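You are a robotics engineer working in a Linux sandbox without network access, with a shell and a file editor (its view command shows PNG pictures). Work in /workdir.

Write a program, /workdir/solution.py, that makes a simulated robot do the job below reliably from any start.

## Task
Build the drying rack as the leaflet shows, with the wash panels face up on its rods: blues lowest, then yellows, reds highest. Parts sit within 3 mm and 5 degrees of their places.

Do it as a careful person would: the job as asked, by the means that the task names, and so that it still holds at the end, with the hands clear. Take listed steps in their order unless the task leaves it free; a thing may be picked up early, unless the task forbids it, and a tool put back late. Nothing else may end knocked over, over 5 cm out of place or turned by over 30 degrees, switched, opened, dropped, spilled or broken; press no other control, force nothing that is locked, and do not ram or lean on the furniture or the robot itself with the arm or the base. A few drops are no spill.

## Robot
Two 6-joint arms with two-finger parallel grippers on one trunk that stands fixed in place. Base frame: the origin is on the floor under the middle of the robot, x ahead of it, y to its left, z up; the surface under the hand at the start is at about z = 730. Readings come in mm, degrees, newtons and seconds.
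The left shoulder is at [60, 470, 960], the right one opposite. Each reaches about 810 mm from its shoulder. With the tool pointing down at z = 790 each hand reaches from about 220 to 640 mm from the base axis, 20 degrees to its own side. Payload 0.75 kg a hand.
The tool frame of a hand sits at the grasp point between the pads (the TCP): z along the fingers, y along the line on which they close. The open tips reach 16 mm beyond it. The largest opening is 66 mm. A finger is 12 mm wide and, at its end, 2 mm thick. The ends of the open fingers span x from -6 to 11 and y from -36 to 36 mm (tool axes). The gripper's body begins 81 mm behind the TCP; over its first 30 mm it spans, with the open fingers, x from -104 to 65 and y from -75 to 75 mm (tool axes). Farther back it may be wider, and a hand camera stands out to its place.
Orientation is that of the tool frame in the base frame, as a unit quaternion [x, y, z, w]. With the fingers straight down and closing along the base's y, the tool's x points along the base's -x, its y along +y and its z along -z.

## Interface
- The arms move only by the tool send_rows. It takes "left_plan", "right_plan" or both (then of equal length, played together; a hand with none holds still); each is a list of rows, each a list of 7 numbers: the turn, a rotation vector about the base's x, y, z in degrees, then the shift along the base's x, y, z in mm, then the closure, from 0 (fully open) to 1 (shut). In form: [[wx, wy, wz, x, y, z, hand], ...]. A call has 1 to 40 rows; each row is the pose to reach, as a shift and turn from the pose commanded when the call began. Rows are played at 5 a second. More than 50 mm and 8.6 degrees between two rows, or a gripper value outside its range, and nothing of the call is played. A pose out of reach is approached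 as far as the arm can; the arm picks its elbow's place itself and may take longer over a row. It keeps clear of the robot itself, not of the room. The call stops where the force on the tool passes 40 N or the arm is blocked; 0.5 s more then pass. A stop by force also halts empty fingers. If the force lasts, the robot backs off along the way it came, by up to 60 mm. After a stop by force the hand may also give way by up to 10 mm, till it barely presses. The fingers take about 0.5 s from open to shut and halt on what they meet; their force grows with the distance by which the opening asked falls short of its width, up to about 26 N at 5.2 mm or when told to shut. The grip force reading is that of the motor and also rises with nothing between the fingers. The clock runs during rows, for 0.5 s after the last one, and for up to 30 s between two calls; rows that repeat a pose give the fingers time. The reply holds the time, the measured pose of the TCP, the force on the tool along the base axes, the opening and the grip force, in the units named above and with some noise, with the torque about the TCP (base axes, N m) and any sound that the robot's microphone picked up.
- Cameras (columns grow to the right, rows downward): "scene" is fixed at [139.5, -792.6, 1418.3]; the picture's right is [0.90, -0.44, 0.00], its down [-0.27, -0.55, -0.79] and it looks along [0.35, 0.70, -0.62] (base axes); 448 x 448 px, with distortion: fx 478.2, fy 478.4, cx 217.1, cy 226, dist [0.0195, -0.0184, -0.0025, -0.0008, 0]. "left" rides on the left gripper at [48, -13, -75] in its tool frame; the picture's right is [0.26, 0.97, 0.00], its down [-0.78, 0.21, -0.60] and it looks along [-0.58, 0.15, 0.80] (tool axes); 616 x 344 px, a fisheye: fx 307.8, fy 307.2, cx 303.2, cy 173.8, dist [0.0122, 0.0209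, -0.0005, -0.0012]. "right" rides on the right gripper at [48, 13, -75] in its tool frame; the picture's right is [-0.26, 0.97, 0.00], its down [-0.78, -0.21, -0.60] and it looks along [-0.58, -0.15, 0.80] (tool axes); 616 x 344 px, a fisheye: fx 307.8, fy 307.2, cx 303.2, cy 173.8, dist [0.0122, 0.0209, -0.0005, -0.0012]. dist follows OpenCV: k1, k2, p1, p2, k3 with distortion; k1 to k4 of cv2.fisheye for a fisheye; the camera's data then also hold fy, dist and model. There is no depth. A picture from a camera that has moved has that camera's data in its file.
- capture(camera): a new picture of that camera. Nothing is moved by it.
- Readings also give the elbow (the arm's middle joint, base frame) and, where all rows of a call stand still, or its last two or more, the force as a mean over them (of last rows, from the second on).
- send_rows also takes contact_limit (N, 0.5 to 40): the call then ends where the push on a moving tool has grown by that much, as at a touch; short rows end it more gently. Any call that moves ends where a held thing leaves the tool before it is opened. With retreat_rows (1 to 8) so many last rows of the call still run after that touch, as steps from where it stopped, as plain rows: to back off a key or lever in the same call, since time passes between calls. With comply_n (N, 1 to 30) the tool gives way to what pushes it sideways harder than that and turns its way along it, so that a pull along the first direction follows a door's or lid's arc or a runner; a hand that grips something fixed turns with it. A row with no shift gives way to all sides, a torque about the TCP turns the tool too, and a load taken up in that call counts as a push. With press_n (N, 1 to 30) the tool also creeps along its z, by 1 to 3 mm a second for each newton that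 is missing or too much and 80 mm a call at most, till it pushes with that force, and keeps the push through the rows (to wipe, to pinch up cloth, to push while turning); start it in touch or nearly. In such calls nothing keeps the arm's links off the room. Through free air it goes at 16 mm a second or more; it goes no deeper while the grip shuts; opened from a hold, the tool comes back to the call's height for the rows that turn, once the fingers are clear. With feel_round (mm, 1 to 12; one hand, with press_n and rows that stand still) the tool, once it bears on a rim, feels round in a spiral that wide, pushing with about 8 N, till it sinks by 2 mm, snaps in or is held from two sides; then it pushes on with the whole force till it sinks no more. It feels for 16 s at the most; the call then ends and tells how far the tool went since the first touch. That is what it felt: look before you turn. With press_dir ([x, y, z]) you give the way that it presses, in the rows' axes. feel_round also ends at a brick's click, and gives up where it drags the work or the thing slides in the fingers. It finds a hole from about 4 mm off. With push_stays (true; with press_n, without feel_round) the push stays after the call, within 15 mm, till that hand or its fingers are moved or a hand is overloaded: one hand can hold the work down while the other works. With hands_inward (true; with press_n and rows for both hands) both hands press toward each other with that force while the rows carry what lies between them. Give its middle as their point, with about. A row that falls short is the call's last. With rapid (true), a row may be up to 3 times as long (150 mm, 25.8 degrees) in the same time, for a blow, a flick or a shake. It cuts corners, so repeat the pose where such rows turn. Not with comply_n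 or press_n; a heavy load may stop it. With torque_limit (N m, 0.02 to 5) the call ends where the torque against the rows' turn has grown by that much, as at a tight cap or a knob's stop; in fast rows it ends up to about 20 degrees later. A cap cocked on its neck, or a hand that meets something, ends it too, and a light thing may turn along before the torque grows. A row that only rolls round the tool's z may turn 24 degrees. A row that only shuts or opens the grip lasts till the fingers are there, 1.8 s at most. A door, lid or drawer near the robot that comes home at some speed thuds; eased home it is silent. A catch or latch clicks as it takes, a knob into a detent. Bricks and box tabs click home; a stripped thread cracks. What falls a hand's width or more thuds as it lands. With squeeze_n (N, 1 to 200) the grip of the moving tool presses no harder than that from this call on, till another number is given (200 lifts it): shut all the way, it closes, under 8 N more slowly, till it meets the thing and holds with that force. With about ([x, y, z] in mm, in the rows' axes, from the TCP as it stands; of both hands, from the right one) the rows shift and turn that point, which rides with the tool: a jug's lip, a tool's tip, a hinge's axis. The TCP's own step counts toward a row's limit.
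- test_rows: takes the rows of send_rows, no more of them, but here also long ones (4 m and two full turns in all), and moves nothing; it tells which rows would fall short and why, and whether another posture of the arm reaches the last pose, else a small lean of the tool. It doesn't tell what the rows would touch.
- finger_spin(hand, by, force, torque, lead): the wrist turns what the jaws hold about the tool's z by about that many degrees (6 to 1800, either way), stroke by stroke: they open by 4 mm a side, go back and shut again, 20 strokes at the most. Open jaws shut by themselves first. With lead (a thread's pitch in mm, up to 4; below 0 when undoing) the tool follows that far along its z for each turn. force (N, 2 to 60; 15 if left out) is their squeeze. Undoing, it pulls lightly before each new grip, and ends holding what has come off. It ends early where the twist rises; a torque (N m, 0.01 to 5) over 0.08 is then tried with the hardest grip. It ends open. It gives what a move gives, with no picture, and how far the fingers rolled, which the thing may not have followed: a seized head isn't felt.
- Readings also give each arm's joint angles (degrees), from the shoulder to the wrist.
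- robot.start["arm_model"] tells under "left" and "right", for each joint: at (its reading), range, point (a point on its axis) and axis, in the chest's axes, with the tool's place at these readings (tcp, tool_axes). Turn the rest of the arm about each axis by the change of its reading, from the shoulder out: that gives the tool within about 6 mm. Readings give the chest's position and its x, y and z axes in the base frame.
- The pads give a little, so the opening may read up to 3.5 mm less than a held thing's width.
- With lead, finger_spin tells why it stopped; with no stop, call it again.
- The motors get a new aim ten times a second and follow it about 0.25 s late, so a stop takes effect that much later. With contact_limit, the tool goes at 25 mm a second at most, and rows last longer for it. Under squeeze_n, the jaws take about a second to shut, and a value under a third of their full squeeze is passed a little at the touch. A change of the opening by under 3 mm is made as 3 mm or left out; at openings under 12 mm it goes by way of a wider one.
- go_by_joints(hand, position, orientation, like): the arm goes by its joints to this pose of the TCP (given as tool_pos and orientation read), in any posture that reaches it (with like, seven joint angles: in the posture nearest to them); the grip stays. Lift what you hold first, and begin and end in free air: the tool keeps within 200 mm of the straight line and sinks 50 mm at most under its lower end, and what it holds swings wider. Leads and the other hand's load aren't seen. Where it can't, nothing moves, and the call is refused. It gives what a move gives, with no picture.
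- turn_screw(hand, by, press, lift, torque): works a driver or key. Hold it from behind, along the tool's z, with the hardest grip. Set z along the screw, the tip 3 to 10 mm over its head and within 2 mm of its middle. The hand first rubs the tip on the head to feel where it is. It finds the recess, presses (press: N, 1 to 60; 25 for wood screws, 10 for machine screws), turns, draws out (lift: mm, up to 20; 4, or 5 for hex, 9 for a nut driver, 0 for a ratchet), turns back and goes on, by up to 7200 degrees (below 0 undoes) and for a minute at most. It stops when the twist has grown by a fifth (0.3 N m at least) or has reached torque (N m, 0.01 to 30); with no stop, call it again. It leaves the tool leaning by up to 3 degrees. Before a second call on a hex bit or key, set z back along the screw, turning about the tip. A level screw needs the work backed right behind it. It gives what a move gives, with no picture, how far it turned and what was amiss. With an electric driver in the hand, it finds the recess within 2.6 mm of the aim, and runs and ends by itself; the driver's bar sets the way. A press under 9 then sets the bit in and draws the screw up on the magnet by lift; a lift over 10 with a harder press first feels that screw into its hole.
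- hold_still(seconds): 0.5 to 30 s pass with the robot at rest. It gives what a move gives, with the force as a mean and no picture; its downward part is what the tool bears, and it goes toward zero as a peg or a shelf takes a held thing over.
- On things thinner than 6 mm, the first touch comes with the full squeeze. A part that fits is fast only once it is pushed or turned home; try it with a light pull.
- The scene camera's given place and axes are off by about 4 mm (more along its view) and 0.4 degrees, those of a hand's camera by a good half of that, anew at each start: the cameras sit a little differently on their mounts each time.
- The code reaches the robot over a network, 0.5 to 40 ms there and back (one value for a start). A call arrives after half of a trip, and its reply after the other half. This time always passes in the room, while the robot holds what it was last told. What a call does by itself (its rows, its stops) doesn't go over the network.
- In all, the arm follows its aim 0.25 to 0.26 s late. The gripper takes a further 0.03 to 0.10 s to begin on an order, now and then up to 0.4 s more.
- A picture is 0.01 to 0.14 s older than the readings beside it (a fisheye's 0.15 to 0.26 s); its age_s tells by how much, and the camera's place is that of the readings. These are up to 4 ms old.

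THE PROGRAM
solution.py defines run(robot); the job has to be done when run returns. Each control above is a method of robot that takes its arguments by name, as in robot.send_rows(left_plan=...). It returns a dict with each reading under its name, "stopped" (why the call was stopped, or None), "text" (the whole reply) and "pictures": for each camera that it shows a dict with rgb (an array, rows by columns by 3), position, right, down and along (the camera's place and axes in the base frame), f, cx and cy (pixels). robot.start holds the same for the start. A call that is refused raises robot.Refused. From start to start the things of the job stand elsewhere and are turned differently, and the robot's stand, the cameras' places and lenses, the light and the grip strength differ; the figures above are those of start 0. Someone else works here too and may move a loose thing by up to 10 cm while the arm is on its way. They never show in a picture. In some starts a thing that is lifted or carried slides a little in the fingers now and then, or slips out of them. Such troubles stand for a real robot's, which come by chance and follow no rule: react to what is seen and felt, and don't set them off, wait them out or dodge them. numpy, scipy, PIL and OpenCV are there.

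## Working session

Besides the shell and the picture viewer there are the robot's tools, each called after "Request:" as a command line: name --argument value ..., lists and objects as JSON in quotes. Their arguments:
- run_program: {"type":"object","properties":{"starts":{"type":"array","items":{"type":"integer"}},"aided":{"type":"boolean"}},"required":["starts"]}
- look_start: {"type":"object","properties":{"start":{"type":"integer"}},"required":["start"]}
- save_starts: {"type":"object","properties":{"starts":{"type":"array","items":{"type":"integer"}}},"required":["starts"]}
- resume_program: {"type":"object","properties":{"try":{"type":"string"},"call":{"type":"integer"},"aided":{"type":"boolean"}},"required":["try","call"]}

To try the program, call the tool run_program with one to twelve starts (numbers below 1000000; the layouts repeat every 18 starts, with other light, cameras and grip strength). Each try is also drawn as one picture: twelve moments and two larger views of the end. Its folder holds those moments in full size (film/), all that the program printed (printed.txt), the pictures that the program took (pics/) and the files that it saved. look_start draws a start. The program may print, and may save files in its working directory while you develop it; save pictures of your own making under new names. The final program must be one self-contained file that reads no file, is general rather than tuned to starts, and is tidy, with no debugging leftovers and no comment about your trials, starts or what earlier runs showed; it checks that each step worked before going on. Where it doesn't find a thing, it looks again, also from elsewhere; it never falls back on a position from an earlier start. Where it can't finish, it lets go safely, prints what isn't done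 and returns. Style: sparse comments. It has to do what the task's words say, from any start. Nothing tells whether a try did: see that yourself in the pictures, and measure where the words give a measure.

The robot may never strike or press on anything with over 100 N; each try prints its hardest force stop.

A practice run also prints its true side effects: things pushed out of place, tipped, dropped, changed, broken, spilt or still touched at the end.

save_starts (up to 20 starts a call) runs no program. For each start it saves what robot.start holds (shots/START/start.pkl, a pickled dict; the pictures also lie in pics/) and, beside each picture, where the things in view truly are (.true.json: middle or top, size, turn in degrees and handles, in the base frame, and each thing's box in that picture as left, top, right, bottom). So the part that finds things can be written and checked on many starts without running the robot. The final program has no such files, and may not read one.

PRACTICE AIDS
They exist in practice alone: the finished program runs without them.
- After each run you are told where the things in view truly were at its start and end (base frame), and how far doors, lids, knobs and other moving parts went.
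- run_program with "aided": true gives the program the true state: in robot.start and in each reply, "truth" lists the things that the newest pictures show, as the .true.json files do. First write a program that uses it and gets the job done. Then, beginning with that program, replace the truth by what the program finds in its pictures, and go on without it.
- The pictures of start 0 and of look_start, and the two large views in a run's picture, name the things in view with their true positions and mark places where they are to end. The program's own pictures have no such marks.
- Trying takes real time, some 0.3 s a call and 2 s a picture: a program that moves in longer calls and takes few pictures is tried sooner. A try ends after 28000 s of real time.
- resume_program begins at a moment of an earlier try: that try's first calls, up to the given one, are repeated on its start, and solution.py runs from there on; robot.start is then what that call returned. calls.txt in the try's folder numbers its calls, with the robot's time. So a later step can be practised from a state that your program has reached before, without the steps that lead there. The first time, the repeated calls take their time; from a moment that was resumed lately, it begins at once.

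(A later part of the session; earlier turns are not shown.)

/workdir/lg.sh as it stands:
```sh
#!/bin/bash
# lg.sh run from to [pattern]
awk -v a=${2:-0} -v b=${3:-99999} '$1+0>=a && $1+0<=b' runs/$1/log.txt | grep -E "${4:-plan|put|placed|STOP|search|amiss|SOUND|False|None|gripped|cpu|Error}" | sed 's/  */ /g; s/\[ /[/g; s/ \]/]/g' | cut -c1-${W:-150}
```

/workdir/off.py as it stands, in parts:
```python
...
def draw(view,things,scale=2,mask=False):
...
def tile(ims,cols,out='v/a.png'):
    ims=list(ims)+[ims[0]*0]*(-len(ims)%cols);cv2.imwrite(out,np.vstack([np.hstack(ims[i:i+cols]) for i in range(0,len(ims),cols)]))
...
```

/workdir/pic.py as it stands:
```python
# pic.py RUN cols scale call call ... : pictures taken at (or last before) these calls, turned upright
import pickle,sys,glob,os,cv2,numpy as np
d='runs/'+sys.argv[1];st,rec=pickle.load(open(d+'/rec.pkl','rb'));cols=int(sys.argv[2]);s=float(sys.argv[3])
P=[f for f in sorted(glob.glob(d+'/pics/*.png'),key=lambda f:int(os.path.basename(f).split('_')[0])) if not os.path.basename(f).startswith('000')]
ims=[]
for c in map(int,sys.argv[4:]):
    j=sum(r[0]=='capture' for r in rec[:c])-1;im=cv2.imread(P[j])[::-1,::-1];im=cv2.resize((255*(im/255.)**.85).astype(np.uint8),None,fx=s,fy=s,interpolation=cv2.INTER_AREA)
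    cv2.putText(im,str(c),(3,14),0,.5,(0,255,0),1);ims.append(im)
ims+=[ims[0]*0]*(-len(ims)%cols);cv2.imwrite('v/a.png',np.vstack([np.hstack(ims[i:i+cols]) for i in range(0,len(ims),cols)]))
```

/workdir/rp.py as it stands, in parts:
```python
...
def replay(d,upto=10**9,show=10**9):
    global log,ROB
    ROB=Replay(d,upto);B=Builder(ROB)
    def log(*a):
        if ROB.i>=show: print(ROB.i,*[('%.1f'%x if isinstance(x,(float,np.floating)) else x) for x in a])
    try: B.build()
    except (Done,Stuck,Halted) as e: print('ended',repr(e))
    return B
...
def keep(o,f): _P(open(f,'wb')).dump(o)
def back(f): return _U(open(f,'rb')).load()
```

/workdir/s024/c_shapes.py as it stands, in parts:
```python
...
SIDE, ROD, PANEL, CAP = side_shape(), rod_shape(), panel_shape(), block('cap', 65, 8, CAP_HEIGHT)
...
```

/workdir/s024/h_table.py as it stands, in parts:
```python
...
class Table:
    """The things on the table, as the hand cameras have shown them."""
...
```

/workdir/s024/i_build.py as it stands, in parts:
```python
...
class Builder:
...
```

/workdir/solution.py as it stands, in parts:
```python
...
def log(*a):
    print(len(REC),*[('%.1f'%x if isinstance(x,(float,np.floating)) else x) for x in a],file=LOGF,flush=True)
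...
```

```bash
cd /workdir && cat s/a_geo.py s/b_kin.py s/f_arm.py
```

```text
"""Builds the drying rack: looks the table over, then moves one part at a time and checks it."""
import functools
import itertools

import cv2
import numpy as np
from scipy import fft
from scipy.linalg import block_diag
from scipy.ndimage import gaussian_filter1d
from scipy.optimize import linear_sum_assignment, linprog
from scipy.spatial.transform import Rotation

X, Y, Z = np.eye(3)
DOWN = np.diag([-1.0, 1.0, -1.0])
TABLE_Z = 730.0
norm = np.linalg.norm


# ---------------------------------------------------------------- geometry (mm, degrees)

def rot(vec):
    return Rotation.from_rotvec(vec, degrees=True).as_matrix()


def rotvec(R):
    return Rotation.from_matrix(R).as_rotvec(degrees=True)


def pose(p=(0, 0, 0), R=np.eye(3)):
    T = np.eye(4)
    T[:3, :3], T[:3, 3] = R, p
    return T


def inv(T):
    return pose(-T[:3, :3].T @ T[:3, 3], T[:3, :3].T)


def apply(T, P):
    return np.asarray(P, float) @ np.swapaxes(T[..., :3, :3], -1, -2) + T[..., None, :3, 3]


def unit(v):
    return v / np.maximum(norm(v, axis=-1, keepdims=True), 1e-9)


def angle(a, b):
    return np.degrees(np.arccos(np.clip((unit(a) * unit(b)).sum(-1), -1, 1)))


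def shifted(T, d):
    T = T.copy()
    T[..., :3, 3] += d
    return T


def nudged(T, d):
    """T shifted by d[:3] and turned about its own origin by d[3:], in the outer axes."""
    return pose(T[:3, 3] + d[:3], rot(d[3:]) @ T[:3, :3])


def raised(T, height):
    return shifted(T, Z * height)


def gap(A, B):
    """The nudge that takes B to A."""
    return np.r_[A[:3, 3] - B[:3, 3], rotvec(A[:3, :3] @ B[:3, :3].T)]


def grid(*axes):
    return np.stack(np.meshgrid(*axes, indexing='ij'), -1).reshape(-1, len(axes)).astype(float)


def span(low, high, step):
    return np.linspace(low, high, int(np.ceil(abs(high - low) / step)) + 1)


def wrapped(degrees):
    return (degrees + 180) % 360 - 180


def hand_pose(p, yaw=0, tilt=0, lean=0):
    return pose(p, rot(Z * yaw) @ rot(X * lean) @ rot(-Y * tilt) @ DOWN)


class Chain:
    """Kinematics of one arm, elbow up."""

    def __init__(self, model, chest):
        used = [j for j, axis in enumerate(model['axis']) if np.any(axis)]
        shoulder, elbow, wrist = np.array(model['point'])[used][[1, 2, 4]]
        self.range = np.array(model['range'])[used]
        self.shoulder = shoulder + chest
        self.upper, self.fore, self.hand = norm(elbow - shoulder), norm(wrist - elbow), norm(model['tcp'] - wrist)
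        self.crook = model['at'][used[2]] - angle(elbow - shoulder, wrist - elbow)
        self.reach = self.upper + self.fore

    def links(self, q):
        turn, up, fore, roll, bend, spin = rot(
            [Z * q[0], Y * (q[1] + self.crook), Y * (q[1] + q[2]), Z * q[3], Y * q[4], Z * q[5]])
        fore = turn @ fore
        R = fore @ roll @ bend @ spin
        elbow = self.shoulder + self.upper * (turn @ up)[:, 2]
        wrist = elbow + self.fore * fore[:, 2]
        axes = [Z, turn[:, 1], turn[:, 1], fore[:, 2], fore @ roll[:, 1], R[:, 2]]
        points = [self.shoulder, self.shoulder, elbow, wrist, wrist, wrist]
        return pose(wrist + self.hand * R[:, 2], R), np.array(axes), np.array(points)

    def forward(self, q):
        return self.links(q)[0]

    def jacobian(self, q, at):
        _, axes, points = self.links(q)
        return np.c_[np.radians(np.cross(axes, at - points)), axes].T

    def wrist(self, T):
        return T[..., :3, 3] - self.hand * T[..., :3, 2] - self.shoulder

    def solve(self, T):
        """Joint angles for one pose or many; beyond reach, those of the stretched arm."""
        w, a, b = self.wrist(T), self.upper, self.fore
        d = np.clip(norm(w, axis=-1), 50, self.reach - 0.01)
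        turn = np.arctan2(w[..., 1], w[..., 0])
        slope = np.arctan2(np.hypot(w[..., 0], w[..., 1]), w[..., 2])
        up = slope - np.arccos((a * a + d * d - b * b) / (2 * a * d)) - np.radians(self.crook)
        fore = slope + np.arccos((b * b + d * d - a * a) / (2 * b * d))
        F = Rotation.from_euler('ZY', np.c_[turn.ravel(), fore.ravel()]).as_matrix().reshape(*d.shape, 3, 3)
        R = np.swapaxes(F, -1, -2) @ T[..., :3, :3]
        return np.degrees(np.stack([turn, up, fore - up, np.arctan2(R[..., 1, 2], R[..., 0, 2]),
                                    np.arccos(np.clip(R[..., 2, 2], -1, 1)),
                                    np.arctan2(R[..., 2, 1], -R[..., 2, 0])], -1))


# ---------------------------------------------------------------- the arms

WIDE = 66.0
LAG = np.array([0.25, 0.55, 0.45, 0.15, 0.2, 0.15])
SWING = np.array([1.0, 2.5, 2.0, 1.2, 1.2, 1.2])


class Halted(Exception):
    """A move was stopped before its end."""

    def __init__(self, arm, reason):
        super().__init__(reason)
        self.arm = arm


class Arm:
    """One arm. All poses are true ones: the readings as corrected by the pictures."""

    def __init__(self, robot, name, side):
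        self.robot, self.name, self.side = robot, name, side
        self.chain = Chain(robot.start['arm_model'][name], robot.start['chest position'])
        # Errors of the six joints, of the shoulder's place and of the camera's mount.
        self.error, self.offset = np.zeros(15), np.zeros(15)
        self.doubt = np.repeat([1, 2.5, 4, 2, 0.25], [3, 3, 2, 4, 3])
        self.slack, self.blur, self.asked, self.overrun = np.zeros(6), 3.0, WIDE, 0.3
        self.load = None
        self.note(robot.start)
        self.restart()

    def note(self, reply):
        R = Rotation.from_quat(reply[self.name + '_orientation']).as_matrix()
        self.q = self.chain.solve(pose(reply[self.name + '_tool_pos'], R))
        self.opening = reply[self.name + '_opening']

    def nudge(self, d):
        self.error = self.error + d

    def calibrated(self, q):
        return shifted(self.chain.forward(q + self.error[:6]), self.error[6:9])

    def mount_error(self):
        return pose(self.error[9:12], rot(self.error[12:]))

    def pose_at(self, q):
        return nudged(self.calibrated(q), self.slack)

    @property
    def T(self):
        return self.pose_at(self.q)

    @property
    def meant(self):
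        return self.pose_at(self.goal)

    def joints(self, T):
        T = shifted(T, -self.slack[:3] - self.error[6:9])
        T[..., :3, :3] = rot(-self.slack[3:]) @ T[..., :3, :3]
        return self.chain.solve(T) - self.error[:6]

    def strain(self, T):
        """The cost of holding the tool at these poses; infinite out of reach."""
        q, stretch = self.joints(T), norm(self.chain.wrist(shifted(T, -self.error[6:9])), axis=-1)
        room = np.minimum(q - self.chain.range[:, 0], self.chain.range[:, 1] - q).min(-1)
        fine = (room > 3) & (stretch < self.chain.reach - 8) & (stretch > 230) & (q[..., 4] > 12)
        cost = (np.maximum(stretch - 540, 0) / 32) ** 2 + (angle(T[..., :3, 2], -Z) / 25) ** 2
        cost += (q[..., 3] / 90) ** 2 + (np.maximum(30 - q[..., 4], 0) / 14) ** 2 + np.abs(q[..., 5] / 130) ** 3
        return np.where(fine, cost, np.inf)

    def within_reach(self, T):
        wrist = self.chain.wrist(shifted(T, -self.error[6:9]))
        spare = np.sqrt((self.chain.reach - 10) ** 2 - wrist[2] ** 2) - norm(wrist[:2])
        return shifted(T, unit(wrist * [1, 1, 0]) * min(spare, 0))

    def line(self, A, B, step):
        d = gap(B, A)
        count = int(max(norm(d[:3]), 5 * norm(d[3:])) / step) + 1
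        return [self.joints(nudged(A, d * (k + 1) / count)) for k in range(count)]

    def arc(self, a, b, step):
        coarse = [self.chain.forward(q) for q in np.linspace(a, b, 7)]
        d = np.array([gap(A, B) for A, B in zip(coarse, coarse[1:])])
        length = 6 * max(norm(d[:, :3], axis=1).max(), 5 * norm(d[:, 3:], axis=1).max())
        return list(np.linspace(a, b, int(max(length, 4 * np.abs(b - a).max()) / step) + 2)[1:])

    def play(self, path):
        """Goes through the joint targets, leading each joint by its friction."""
        aims, origin = [], self.aim
        for q in path:
            self.way = np.where(np.abs(q - self.goal) > 0.01, np.sign(q - self.goal), self.way)
            last, self.goal, self.aim = self.aim, q, self.chain.forward(q + LAG * self.way)
            step = gap(self.aim, last)
            count = int(max(norm(step[:3]) / 48, norm(step[3:]) / 8.3)) + 1
            aims += [nudged(last, step * (k + 1) / count) for k in range(count)]
        for start in range(0, len(aims), 40):
            rows = [[*np.roll(gap(aim, origin), 3).tolist(), 1 - self.asked / WIDE] for aim in aims[start:start + 40]]
            reply = self.robot.send_rows(**{self.name + '_plan': rows})
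            self.note(reply)
            origin = aims[start + len(rows) - 1]
            if reply['stopped']:
                self.restart()
                raise Halted(self, reply['stopped'])

    def restart(self):
        """Takes the command to be where the arm is."""
        self.goal, self.aim, self.way = self.q, self.chain.forward(self.q), np.zeros(6)

    def learn(self, share=1.0):
        """After a move through free air: leads the next ones by what this one missed, and returns that."""
        miss = gap(self.meant, self.T)
        self.aim = nudged(self.aim, -share * miss)
        if norm(miss) > 25:
            self.restart()
        return miss

    def slide(self, T, step):
        self.play(self.line(self.meant, T, step) + [self.joints(T)])

    def settle(self, T, tolerance):
        """Comes down to a pose with every joint sliding, again and again until they happen to stick close to it."""
        q = self.joints(T)
        travel = self.joints(raised(T, -15)) - q
        start = q - np.where(travel < -0.01, -1, 1) * np.maximum(np.abs(travel), SWING)
        start -= travel * max(0, 1 - (self.pose_at(start) - T)[2, 3] / 15)
        held_up = 0
        for attempt in range(10):
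            self.play(self.arc(self.goal, start, 15) + list(np.linspace(start, q, 7)) + [q] * 2)
            miss = self.learn(1 / min(attempt + 1, 3))
            log('  settle', miss)  # dev
            held_up = held_up + 1 if miss[2] < -2.5 or norm(miss) > 10 else 0
            if norm(miss * [1, 1, 0.25, 0.5, 0.5, 1]) < tolerance * (1 + attempt / 8) or held_up == 3:
                break

    def grip(self, opening, rows):
        self.asked = float(np.clip(opening, 0, WIDE))
        self.play([self.goal] * rows)
```

```bash
cd /workdir && export OMP_NUM_THREADS=1
cat > t62.py <<'E'
# t62.py RUN_startK : in-hand states, and states after each search
exec(open('rp.py').read())
import copy
d=sys.argv[1];H=[]
def snap(tb):
    out=[]
    for t in tb.things:
        c=copy.copy(t)
        if isinstance(t.holder,Thing): c.local,c.holder=t.T,None
        out.append(c)
    return out
_m=Builder.measure_load
def measure_load(self,move,view):
    S=snap(self.table);m=copy.copy(move);m.part=S[self.table.things.index(move.part)];m.arm=copy.copy(move.arm)
    v=copy.copy(view);v.arm=m.arm;m.part.holder=m.arm;m.arm.load=m.part
    _m(self,move,view)
    H.append((ROB.i,m,v,S,move.part.local))
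Builder.measure_load=measure_load
_f=Table.find
def find(tb,shape,views,area,rests,leaning):
    if ROB.i>60 and leaning and (shape is not ROD) and (shape is CAP or len(views)>3) and len(views)<12: keep((B0[0],shape,area,list(views)),'st/f%s_%d.pkl'%(d,ROB.i))
    return _f(tb,shape,views,area,rests,leaning)
Table.find=find
B0=[];_i=Builder.__init__
def init(s,r): _i(s,r);B0.append(s)
Builder.__init__=init
class Sink:
    def append(s,x): pass
VIEWS=Sink()
replay(d,int(sys.argv[2]) if len(sys.argv)>2 else 10**9)
keep(H,'st/h%s.pkl'%d);print(d,len(H))
E
df -h . | tail -1
(SRC=s024 python t62.py 024_start59; SRC=s024 python t62.py 024_start57) > o1.txt 2>&1 &
(SRC=s024 python t62.py 024_start63; SRC=s024 python t62.py 024_start65 1300) > o2.txt 2>&1 &
sleep 570; tail -n 3 o1.txt o2.txt; ls st | grep 024
```

```text
/dev/vda        252G  6.4G   75G   8% /
==> o1.txt <==

==> o2.txt <==
024_start63 57
ended Done()
024_start65 99
f024_start59_1005.pkl
f024_start59_1018.pkl
f024_start59_1266.pkl
f024_start59_1286.pkl
f024_start59_1330.pkl
f024_start59_1344.pkl
f024_start59_960.pkl
f024_start59_975.pkl
f024_start59_987.pkl
f024_start63_714.pkl
f024_start65_1075.pkl
f024_start65_1100.pkl
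f024_start65_1241.pkl
f024_start65_651.pkl
f024_start65_750.pkl
f024_start65_771.pkl
h024_start63.pkl
h024_start65.pkl
```

```bash
cd /workdir && cat > t63.py <<'E'
import glob,re,numpy as np,collections,sys
S=collections.defaultdict(list)
for d in sorted(glob.glob('runs/02[2-9]_start*')):
    L=open(d+'/log.txt').read().splitlines();k=0
    for l in L:
        if ' plan ' in l:
            sh=next((s for s in('side','rod','panel','cap') if s in l),'none');k=0;g=re.findall(r'grasp \[([^\]]*)\]',l)[0].split()
        if 'in hand' in l:
            v=np.array(re.findall(r'-?\d+\.?\d*',l.split('hand')[1]),float);k+=1
            if k==1: S[sh].append((d[5:],int(l.split()[0]),v,g))
for sh,E in S.items():
    A=np.array([e[2] for e in E]);print(sh,len(A),'len pct',np.percentile(A[:,0],[1,5,50]),'cross pct',np.percentile(A[:,1],[1,5,50]),'n',np.percentile(A[:,2],[1,50]),np.percentile(A[:,3],[1,10,50]))
    for e in E:
        v=e[2]
        if (v[:2][v[2:4]>5]<58).any(): print('   ',e[0],e[1],v.round(1).tolist(),e[3][0],e[3][3:])
E
python t63.py; tail -n 3 o1.txt
```

```text
side 204 len pct [62.506 71.235 88.   ] cross pct [54.626 69.52  82.6  ] n [11. 37.] [10.12 20.   31.  ]
    024_start55 549 [90.4, 54.5, 50.0, 9.0, 0.7, -0.1, 0.4, -0.1, -0.1, 0.7] 0. ['-35.2', '35.2', '84.9']
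    024_start58 427 [86.7, 48.3, 13.0, 27.0, -0.5, 0.0, -0.3, -0.9, 0.9, -0.3] -46.4 ['0.', '-32.', '0.']
    024_start64 482 [90.4, 50.0, 50.0, 10.0, 0.3, -0.5, 0.1, 0.1, -0.2, 0.1] 0. ['-35.2', '35.2', '84.9']
panel 212 len pct [58.637 70.1   84.85 ] cross pct [32.551 53.215 75.7  ] n [71.11 83.  ] [24. 24. 53.]
    022_start40 793 [76.8, 19.2, 81.0, 24.0, 0.0, 0.0, 0.0, 0.0, 0.0, 0.0] 3. ['0.', '0.', '0.']
    022_start40 1120 [97.8, 57.1, 91.0, 54.0, 0.1, -0.5, 0.9, 0.5, -0.2, -1.0] -53.5 ['0.', '-42.', '0.']
    022_start42 194 [90.5, 54.4, 93.0, 55.0, -0.3, 0.0, 0.2, 0.2, 0.3, -0.6] -51.8 ['0.', '-32.', '0.']
    022_start49 342 [79.0, 53.8, 79.0, 24.0, 0.3, -0.1, 0.2, -0.2, 0.2, -0.2] 3. ['0.', '0.', '0.']
    023_start40 535 [79.0, 57.7, 79.0, 24.0, 0.6, 0.6, 0.4, 0.5, -0.5, -0.2] 3. ['0.', '0.', '0.']
    024_start55 182 [93.7, 44.6, 93.0, 54.0, 0.4, -1.7, 0.6, 0.0, 0.2, -1.6] -53.5 ['0.', '-42.', '0.']
    024_start56 186 [87.5, 52.5, 94.0, 57.0, 0.4, -0.7, -0.1, 0.2, 0.1, -1.4] -51.8 ['0.', '-32.', '0.']
    024_start58 325 [73.9, 32.1, 90.0, 54.0, 0.0, 0.0, 0.0, 0.0, 0.0, 0.0] -53.5 ['0.', '-42.', '0.']
    024_start58 530 [28.0, 36.2, 93.0, 56.0, 0.0, 0.0, 0.0, 0.0, 0.0, 0.0] -53.5 ['0.', '-42.', '0.']
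    024_start58 558 [30.5, 37.9, 92.0, 56.0, 0.0, 0.0, 0.0, 0.0, 0.0, 0.0] -53.5 ['0.', '-42.', '0.']
    024_start58 838 [73.6, 46.9, 85.0, 47.0, 1.1, 0.2, -0.2, 0.4, 0.0, -0.5] -13.1 ['0.', '-12.', '0.']
    024_start58 858 [74.7, 50.0, 93.0, 54.0, 0.1, -0.7, 1.5, 0.3, -0.1, -1.0] -53.5 ['0.', '-42.', '0.']
    024_start59 854 [88.0, 30.6, 83.0, 46.0, 0.0, 0.0, 0.0, 0.0, 0.0, 0.0] -15. ['0.', '-22.', '0.']
    024_start59 1825 [57.9, 66.1, 93.0, 57.0, 0.8, 0.2, 0.5, 0.7, -0.2, -0.3] -48.1 ['0.', '-12.', '0.']
    024_start59 2017 [76.8, 40.4, 93.0, 55.0, -0.5, 1.3, 1.6, -0.3, -1.3, 1.3] -50. ['0.', '-22.', '0.']
    024_start60 708 [88.4, 50.8, 93.0, 57.0, -0.1, -0.1, 1.4, 0.2, -1.6, 0.1] -50. ['0.', '-22.', '0.']
    024_start63 381 [84.9, 57.7, 71.0, 24.0, 0.3, 0.6, -0.7, 0.2, -0.2, 0.2] 3. ['0.', '0.', '0.']
    024_start65 372 [86.6, 53.8, 80.0, 24.0, 0.4, -0.1, -0.3, -0.2, -0.0, -0.2] 3. ['0.', '0.', '0.']
    024_start67 404 [74.7, 57.7, 77.0, 24.0, 0.5, 0.6, -0.2, 0.0, -0.4, 0.4] 3. ['0.', '0.', '0.']
none 58 len pct [51.379 58.925 78.75 ] cross pct [48.429 57.605 72.1  ] n [24.57 52.  ] [12.55 24.7  54.5 ]
    022_start40 599 [75.8, 42.9, 31.0, 19.0, -1.8, -0.3, 0.2, -0.2, 3.9, 0.1] -16.8 ['0.', '-42.', '0.']
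    022_start51 553 [62.9, 54.8, 95.0, 60.0, -0.4, -0.7, 1.8, 0.1, -2.5, -1.1] -46. ['0.', '0.', '0.']
    023_start42 1226 [53.4, 75.5, 56.0, 51.0, -0.3, 0.5, 0.8, 0.7, 0.3, 0.3] -11. ['0.', '0.', '0.']
    024_start59 662 [48.7, 52.6, 37.0, 36.0, 4.8, -0.6, -0.1, -0.6, -11.5, -0.1] -14. ['0.', '-22.', '0.']
cap 64 len pct [52.028 57.3   84.75 ] cross pct [19.493 35.63  67.95 ] n [10.63 32.  ] [ 4.   7.3 16. ]
    022_start40 1188 [82.5, 53.3, 38.0, 13.0, -0.2, 0.6, -0.5, 0.0, -0.2, 0.1] -24.1 ['0.', '-42.', '0.']
    022_start40 1379 [88.0, 56.2, 23.0, 14.0, -0.2, -0.1, -0.5, 0.1, 1.4, 0.5] -42.5 ['0.', '-32.', '0.']
    022_start40 1481 [56.1, 52.9, 39.0, 15.0, 0.1, 0.1, -0.2, 0.8, -0.5, 0.7] -24.1 ['0.', '-42.', '0.']
    022_start45 681 [94.7, 50.0, 17.0, 16.0, 0.3, 0.1, -2.7, -2.2, -0.6, -0.8] -39. ['0.', '-12.', '0.']
    022_start49 637 [64.7, 33.3, 12.0, 16.0, 0.0, 0.0, 0.0, 0.0, 0.0, 0.0] -39. ['0.', '-12.', '0.']
    023_start51 886 [96.7, 50.0, 28.0, 16.0, 0.1, -1.0, -0.2, 0.8, -0.5, -0.3] -39. ['0.', '-12.', '0.']
    023_start54 738 [97.1, 55.6, 32.0, 16.0, 0.5, 0.1, -3.9, -2.7, -1.0, -1.3] -39. ['0.', '-12.', '0.']
    024_start55 875 [96.8, 55.0, 29.0, 18.0, 0.4, 0.9, 0.4, -0.1, -0.9, -0.7] -39. ['0.', '-12.', '0.']
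    024_start56 803 [80.0, 44.4, 28.0, 7.0, 0.1, 0.1, 1.8, 0.6, 0.1, -0.3] -60.1 ['0.', '-42.', '0.']
    024_start57 703 [65.8, 35.3, 33.0, 14.0, 0.0, 0.0, 0.0, 0.0, 0.0, 0.0] -24.1 ['0.', '-42.', '0.']
    024_start58 944 [85.7, 38.9, 12.0, 16.0, 0.3, -0.8, -3.9, -4.9, -0.2, -0.9] -39. ['0.', '-12.', '0.']
    024_start59 933 [48.5, 27.3, 30.0, 20.0, 0.0, 0.0, 0.0, 0.0, 0.0, 0.0] -39. ['0.', '-12.', '0.']
    024_start59 1124 [54.1, 69.2, 59.0, 24.0, -0.6, -0.1, 3.0, 1.1, 1.7, 0.2] -39. ['0.', '-12.', '0.']
    024_start59 1232 [64.1, 50.0, 62.0, 24.0, -0.7, -0.0, 1.7, 1.9, 2.5, 0.2] -39. ['0.', '-12.', '0.']
    024_start60 804 [94.1, 50.0, 15.0, 16.0, 0.3, 0.0, -1.9, -2.5, -0.5, -1.2] -39. ['0.', '-12.', '0.']
    024_start62 629 [96.4, 55.6, 26.0, 16.0, 0.5, 0.5, -1.3, -1.5, -0.6, -1.3] -39. ['0.', '-12.', '0.']
    024_start63 619 [54.3, 37.5, 29.0, 20.0, 0.0, 0.0, 0.0, 0.0, 0.0, 0.0] -39. ['0.', '-12.', '0.']
    024_start63 760 [96.3, 50.0, 25.0, 16.0, 0.3, 0.6, -2.0, -1.0, -0.5, -0.5] -39. ['0.', '-12.', '0.']
    024_start64 676 [83.3, 44.4, 10.0, 16.0, 0.4, -0.1, -2.2, -2.7, -0.5, -0.7] -39. ['0.', '-12.', '0.']
    024_start65 1089 [80.9, 50.0, 45.0, 8.0, 0.0, -0.3, 2.7, 0.2, -0.3, -0.0] 1. ['0.', '-12.', '0.']
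    024_start65 1204 [75.4, 50.0, 55.0, 8.0, -0.3, 0.2, 1.8, 1.4, 1.4, 0.3] 1. ['0.', '-12.', '0.']
    024_start65 1254 [95.5, 44.4, 20.0, 16.0, 0.2, -0.1, -3.0, -2.9, -0.4, -1.0] -39. ['0.', '-12.', '0.']
    024_start65 1463 [90.6, 56.2, 30.0, 14.0, 0.0, -1.2, -1.2, -0.3, -0.7, -0.6] -60.1 ['0.', '-42.', '0.']
    024_start65 1484 [74.4, 44.4, 41.0, 7.0, -0.1, 0.1, -0.2, 1.5, -0.3, -0.1] -19. ['0.', '-12.', '0.']
    024_start65 1583 [65.9, 44.4, 42.0, 7.0, 0.1, 0.3, -1.2, 1.1, -0.1, -0.6] -19. ['0.', '-12.', '0.']
    024_start65 1678 [76.5, 6.2, 32.0, 16.0, 0.0, 0.0, 0.0, 0.0, 0.0, 0.0] -39. ['0.', '-12.', '0.']
    024_start66 726 [97.0, 55.6, 31.0, 16.0, 0.3, 0.5, -1.6, -1.1, -0.5, -0.3] -39. ['0.', '-12.', '0.']
```

```bash
cd /workdir && export OMP_NUM_THREADS=1 && (SRC=s024 python t62.py 024_start58;SRC=s024 python t62.py 024_start64) > o2.txt 2>&1 &
cd /workdir && export OMP_NUM_THREADS=1 && cat > t64.py <<'E'
# t64.py run:call ... : in-hand overlays
exec(open('rp.py').read())
ims=[]
for a in sys.argv[1:]:
    r,c=a.split(':');H=back(f'st/h024_start{r}.pkl')
    i,m,v,S,res=[h for h in H if h[0]>=int(c)][0]
    m.part.local=res
    im=draw(v,[m.part],2,True)[100:600,300:950].copy();cv2.putText(im,f'{r}:{i}',(3,14),0,.5,(0,255,0),1);ims.append(im)
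tile(ims,3)
E
python t64.py 63:619 63:760 65:1254 65:1678 65:1463 65:1484
```

```text
Traceback (most recent call last):
  File "/workdir/t64.py", line 6, in <module>
    i,m,v,S,res=[h for h in H if h[0]>=int(c)][0]
                ~~~~~~~~~~~~~~~~~~~~~~~~~~~~~~^^^
IndexError: list index out of range
```

View /workdir/v/a.png

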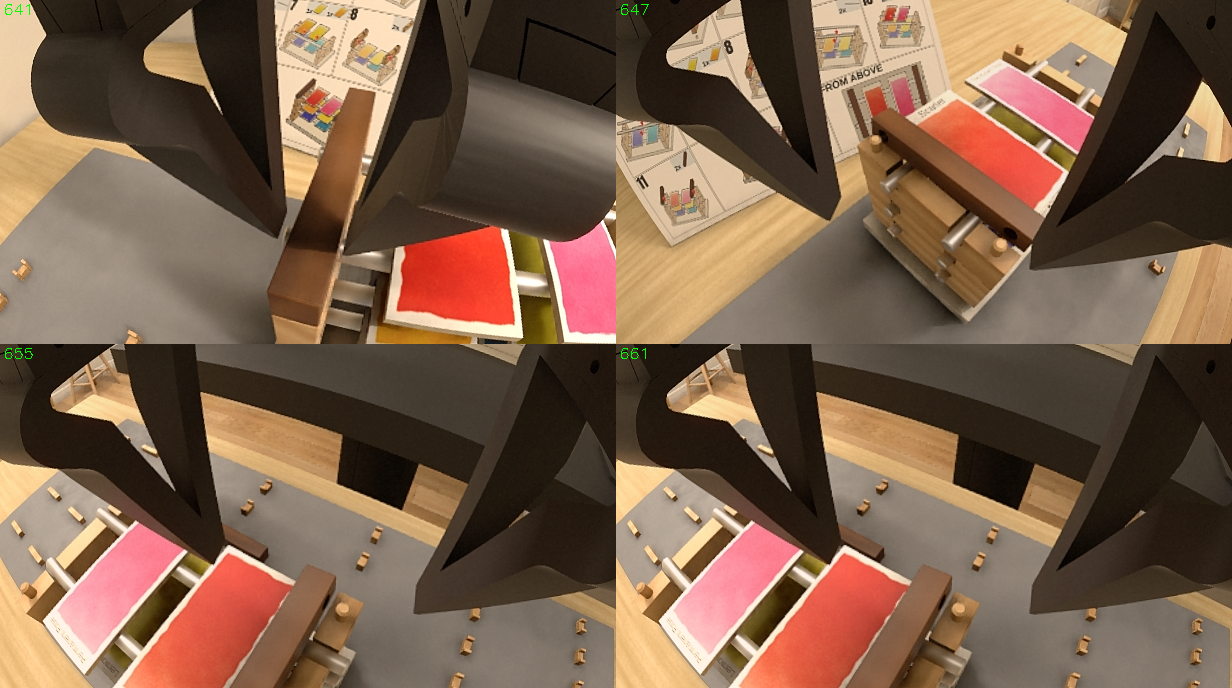

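```bash
cd /workdir && export OMP_NUM_THREADS=1 && ls st/h024*; python t64.py 63:619 63:760 65:1254 63:718 65:630 65:632
```

```text
st/h024_start63.pkl
st/h024_start65.pkl
```

View /workdir/v/a.png

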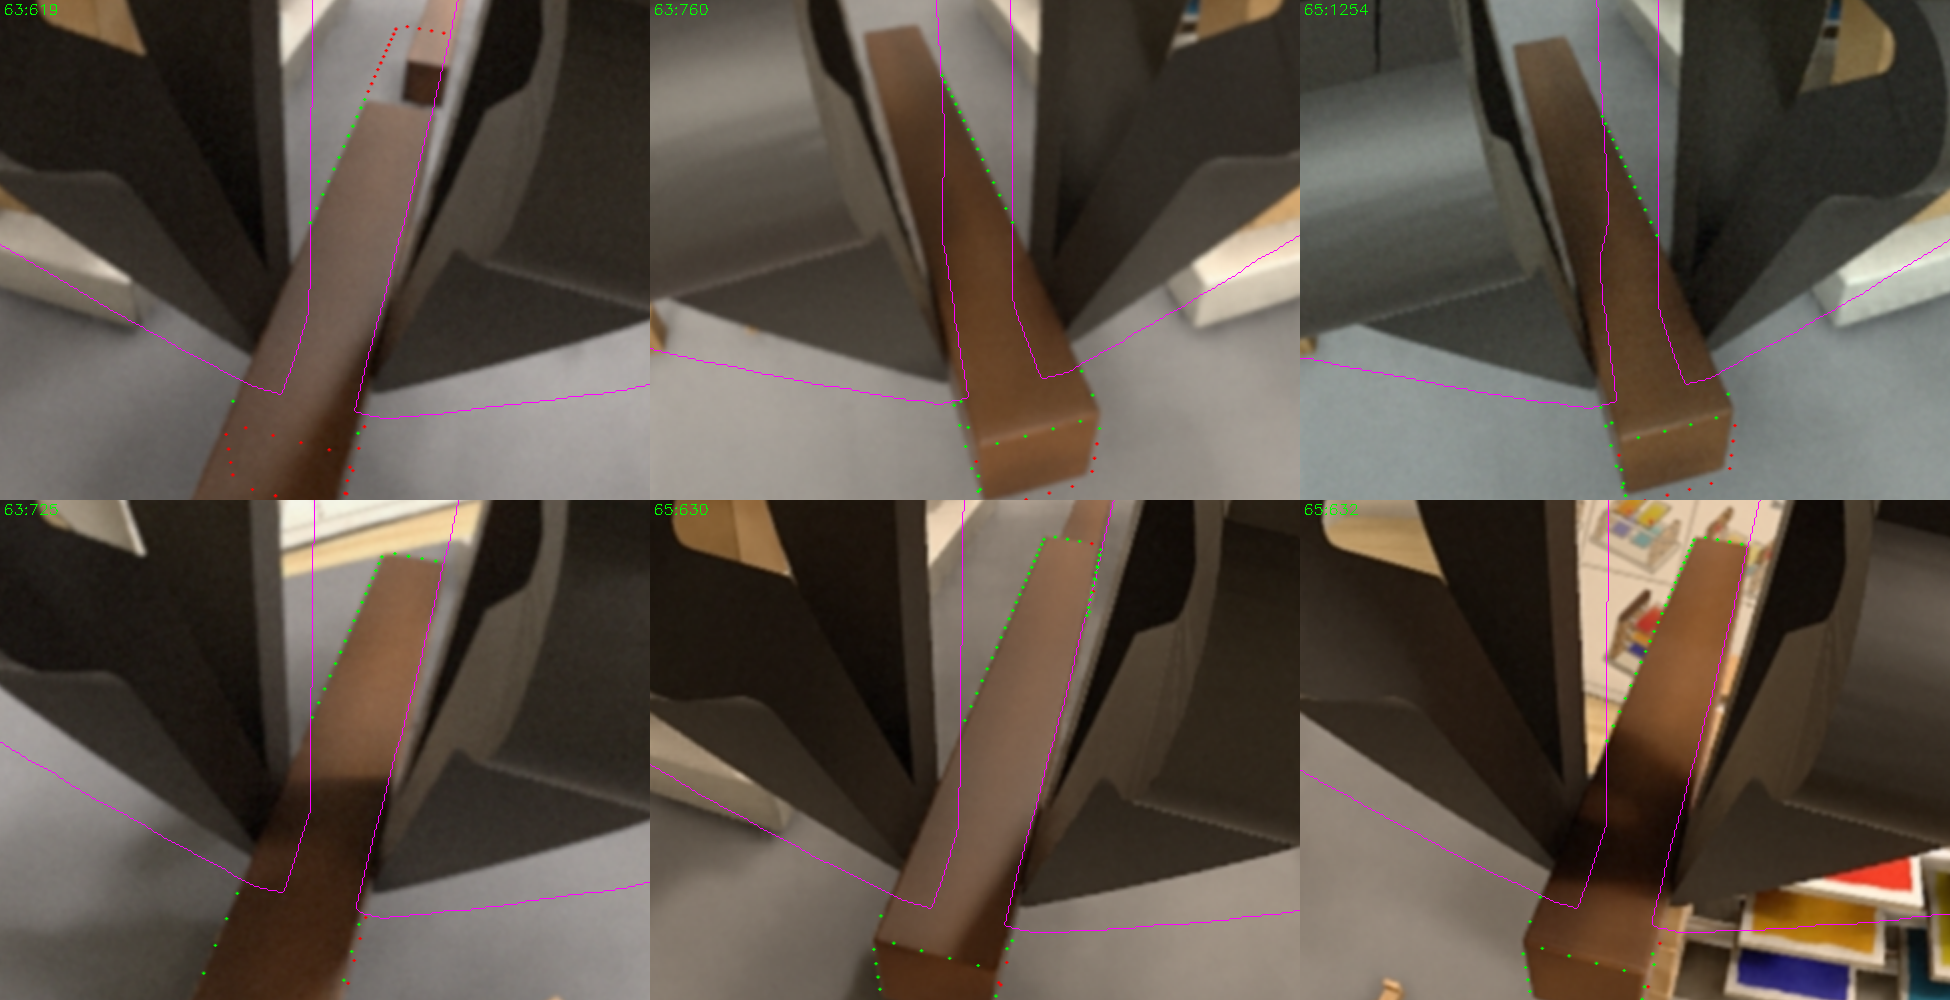

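```bash
cd /workdir && export OMP_NUM_THREADS=1 && sleep 200; ls st/h024*; cat o1.txt | tail -3; W=130 ./lg.sh 024_start58 515 590 "plan|put|placed|STOP|search|amiss|gripped|in hand|down|seen panel"; python pic.py 024_start58 2 1 325 530 532 558
```

```text
st/h024_start63.pkl
st/h024_start65.pkl
    return View(arm, arm.robot.capture(camera=arm.name)['pictures'][arm.name], self.pictures)
                     ~~~~~~~~~~~~~~~~~~~~~~~~~~~~~~~~~~~~~~~~~~~~~~^^^^^^^^^^
KeyError: 'right'
521 seen panel True [97.3 88.] [108. 48.] [0.7 0.1 -0.2 -0. 0.1 -0.1] [464.6 -329.4 751.9]
521 placed [464.6 -329.4 753.4]
521 plan the left gamboge panel, 88 mm up 25.0 True right from [464.6 -329.4 753.4] grasp [-53.5 0. 10.9 0. -42. 0.] 66.0
523 seen panel True [91.8 60.3] [108. 56.] [0.3 -0.1 0.4 0. -0.4 -0.1] [464.9 -329.4 752.3]
527 down [0.3 -0.4 -1.2 -0.2 0.2 -0.3]
528 gripped 51.1 [0.1 -0.7 -1.3 -0.5 0.3 -0.2]
530 in hand [28. 36.2] [93. 56.] [0. 0. 0. 0. 0. 0.]
532 in hand [30.1 29.3] [91. 56.] [0. 0. 0. 0. 0. 0.]
532 base amiss
538 put [-0.6 -0.5 4.4 0.1 -0.1 -0.1]
543 seen panel False [66.2 18.2] [137. 64.] [-0.2 0.8 0.3 0.2 -0. -1.4] [0.3 36.3 88.8]
546 seen panel False [74.6 33.8] [274. 128.] [3.5 1.4 0.5 -0.1 -0. -1.4] [4. 36.9 89.]
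548 seen panel True [76. 47.4] [411. 192.] [2. 0.9 0.4 -0.2 -0.1 -1.3] [2.5 36.4 88.9]
548 placed [2.5 0.4 0.4 -0.2 -0.1 -1.3]
548 plan the left gamboge panel, 88 mm up 23.4 True right from [605.9 -8.5 832.7] grasp [-53.5 0. 10.9 0. -42. 0.] 66.0
551 seen panel True [74.5 50.8] [108. 63.] [-0.3 0.3 0.5 -0. 0.1 -0.7] [2.2 36.7 89.3]
555 down [0.6 -0.2 -1.9 -0.1 0.1 -0.2]
556 gripped 50.8 [0.9 -0.2 -1.5 0.2 0.2 -0.4]
558 in hand [30.5 37.9] [92. 56.] [0. 0. 0. 0. 0. 0.]
560 in hand [43.6 25.9] [92. 56.] [0. 0. 0. 0. 0. 0.]
567 put [-1.2 0.6 5.4 0. -0. 0.1]
572 seen panel True [77. 48.5] [137. 64.] [0.5 -0.3 0.4 0.2 -0. -0.3] [0.4 36.3 88.9]
577 placed [0.4 0.3 0.4 0.2 -0. -0.3]
577 plan the right lemon panel, 88 mm up 12.5 True right from [616.1 -329. 753.5] grasp [-2.8 0. 11.6 0. -32. 0.] 66.0
580 seen panel True [84.3 42.3] [81. 24.] [0.4 -0. 0.2 0. -0.1 0.1] [616.4 -329.1 752.2]
583 down [0.7 -0.5 -0.4 0.1 -0. -0.3]
584 gripped 50.8 [-0.7 -1.6 -0.5 -0.2 -0. -0.1]
586 in hand [70.1 61.1] [75. 34.] [0.6 0.4 -0.2 0.3 0.3 -0.2]
588 in hand [60.8 41.7] [72. 34.] [0.3 0.7 0.1 0.4 0.4 -0.1]
```

View /workdir/v/a.png

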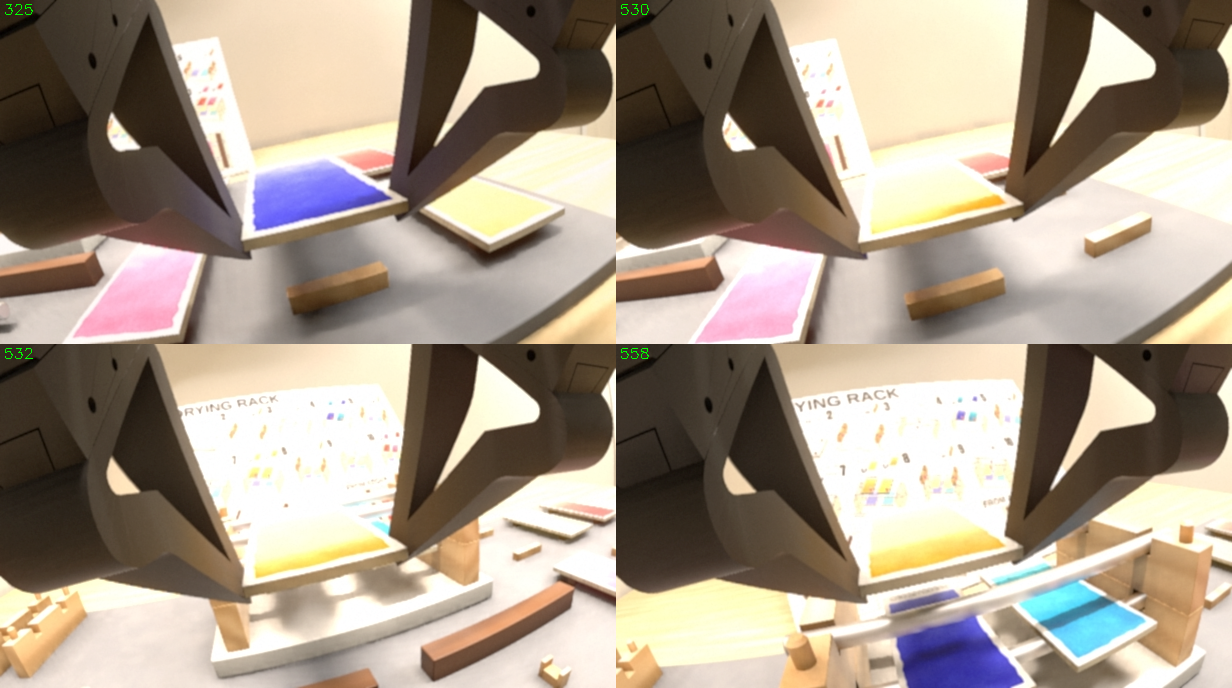

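```bash
cd /workdir && export OMP_NUM_THREADS=1
ls st/h024*; pgrep -af t62; tail -n 2 o1.txt o2.txt | cut -c1-150
```

```text
st/h024_start57.pkl
st/h024_start58.pkl
st/h024_start63.pkl
st/h024_start64.pkl
st/h024_start65.pkl
==> o1.txt <==
KeyError: 'right'
024_start57 57

==> o2.txt <==
024_start58 68
024_start64 49
```

```bash
cd /workdir && export OMP_NUM_THREADS=1 && (SRC=s024 python t62.py 024_start59 1300 > o1.txt 2>&1 &) ; cat > t65.py <<'E'
# finger silhouettes vs mask, for held caps/sides in both hands
exec(open('rp.py').read())
ims=[]
for r,c in((63,760),(63,725),(58,0),(64,0),(57,703),(57,780)):
    H=back(f'st/h024_start{r}.pkl');i,m,v,S,res=[h for h in H if h[0]>=int(c)][0]
    print(r,i,m.arm.name,m.arm.error[9:],m.arm.opening)
    im=draw(v,[],1,True).copy();cv2.putText(im,f'{r}:{i}',(3,14),0,.5,(0,255,0),1);ims.append(im)
tile(ims,2)
E
python t65.py
```

```text
63 760 right [ 1.3 -0.9  1.6 -0.1  0.3  0.2] 14.8
63 725 left [ 1.7  1.4  2.9 -0.1  0.2  0.1] 14.8
58 61 left [ 1.5  2.1  0.   0.  -0.1 -0.1] 14.9
64 60 left [ 1.   1.3 -0.7  0.  -0.1 -0.1] 14.9
57 703 left [0.  2.7 4.3 0.1 0.2 0.2] 15.0Traceback (most recent call last):
  File "/workdir/t65.py", line 5, in <module>
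    H=back(f'st/h024_start{r}.pkl');i,m,v,S,res=[h for h in H if h[0]>=int(c)][0]
                                                ~~~~~~~~~~~~~~~~~~~~~~~~~~~~~~^^^
IndexError: list index out of range
```

View /workdir/v/a.png

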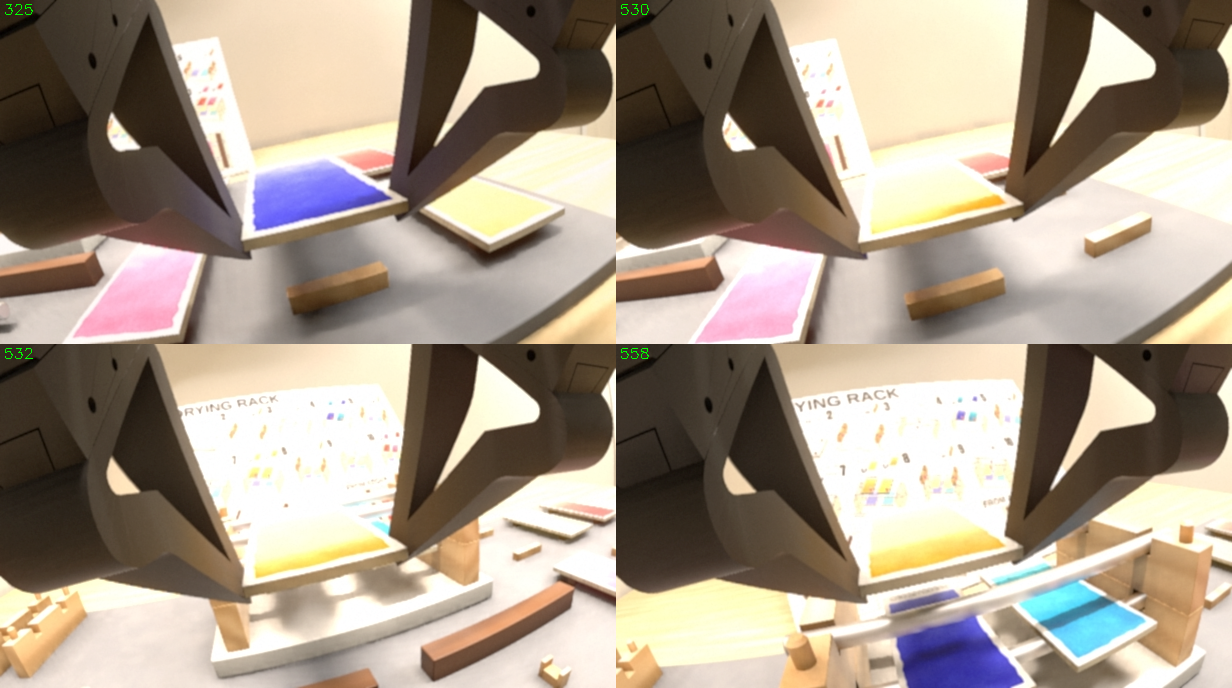

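```bash
cd /workdir && export OMP_NUM_THREADS=1 && sed -i 's/(57,780)/(65,1254)/' t65.py && python t65.py
```

```text
63 760 right [ 1.3 -0.9  1.6 -0.1  0.3  0.2] 14.8
63 725 left [ 1.7  1.4  2.9 -0.1  0.2  0.1] 14.8
58 61 left [ 1.5  2.1  0.   0.  -0.1 -0.1] 14.9
64 60 left [ 1.   1.3 -0.7  0.  -0.1 -0.1] 14.9
57 703 left [0.  2.7 4.3 0.1 0.2 0.2] 15.0
65 1254 right [ 1.   2.  -4.  -0.2  0.  -0. ] 14.8
```

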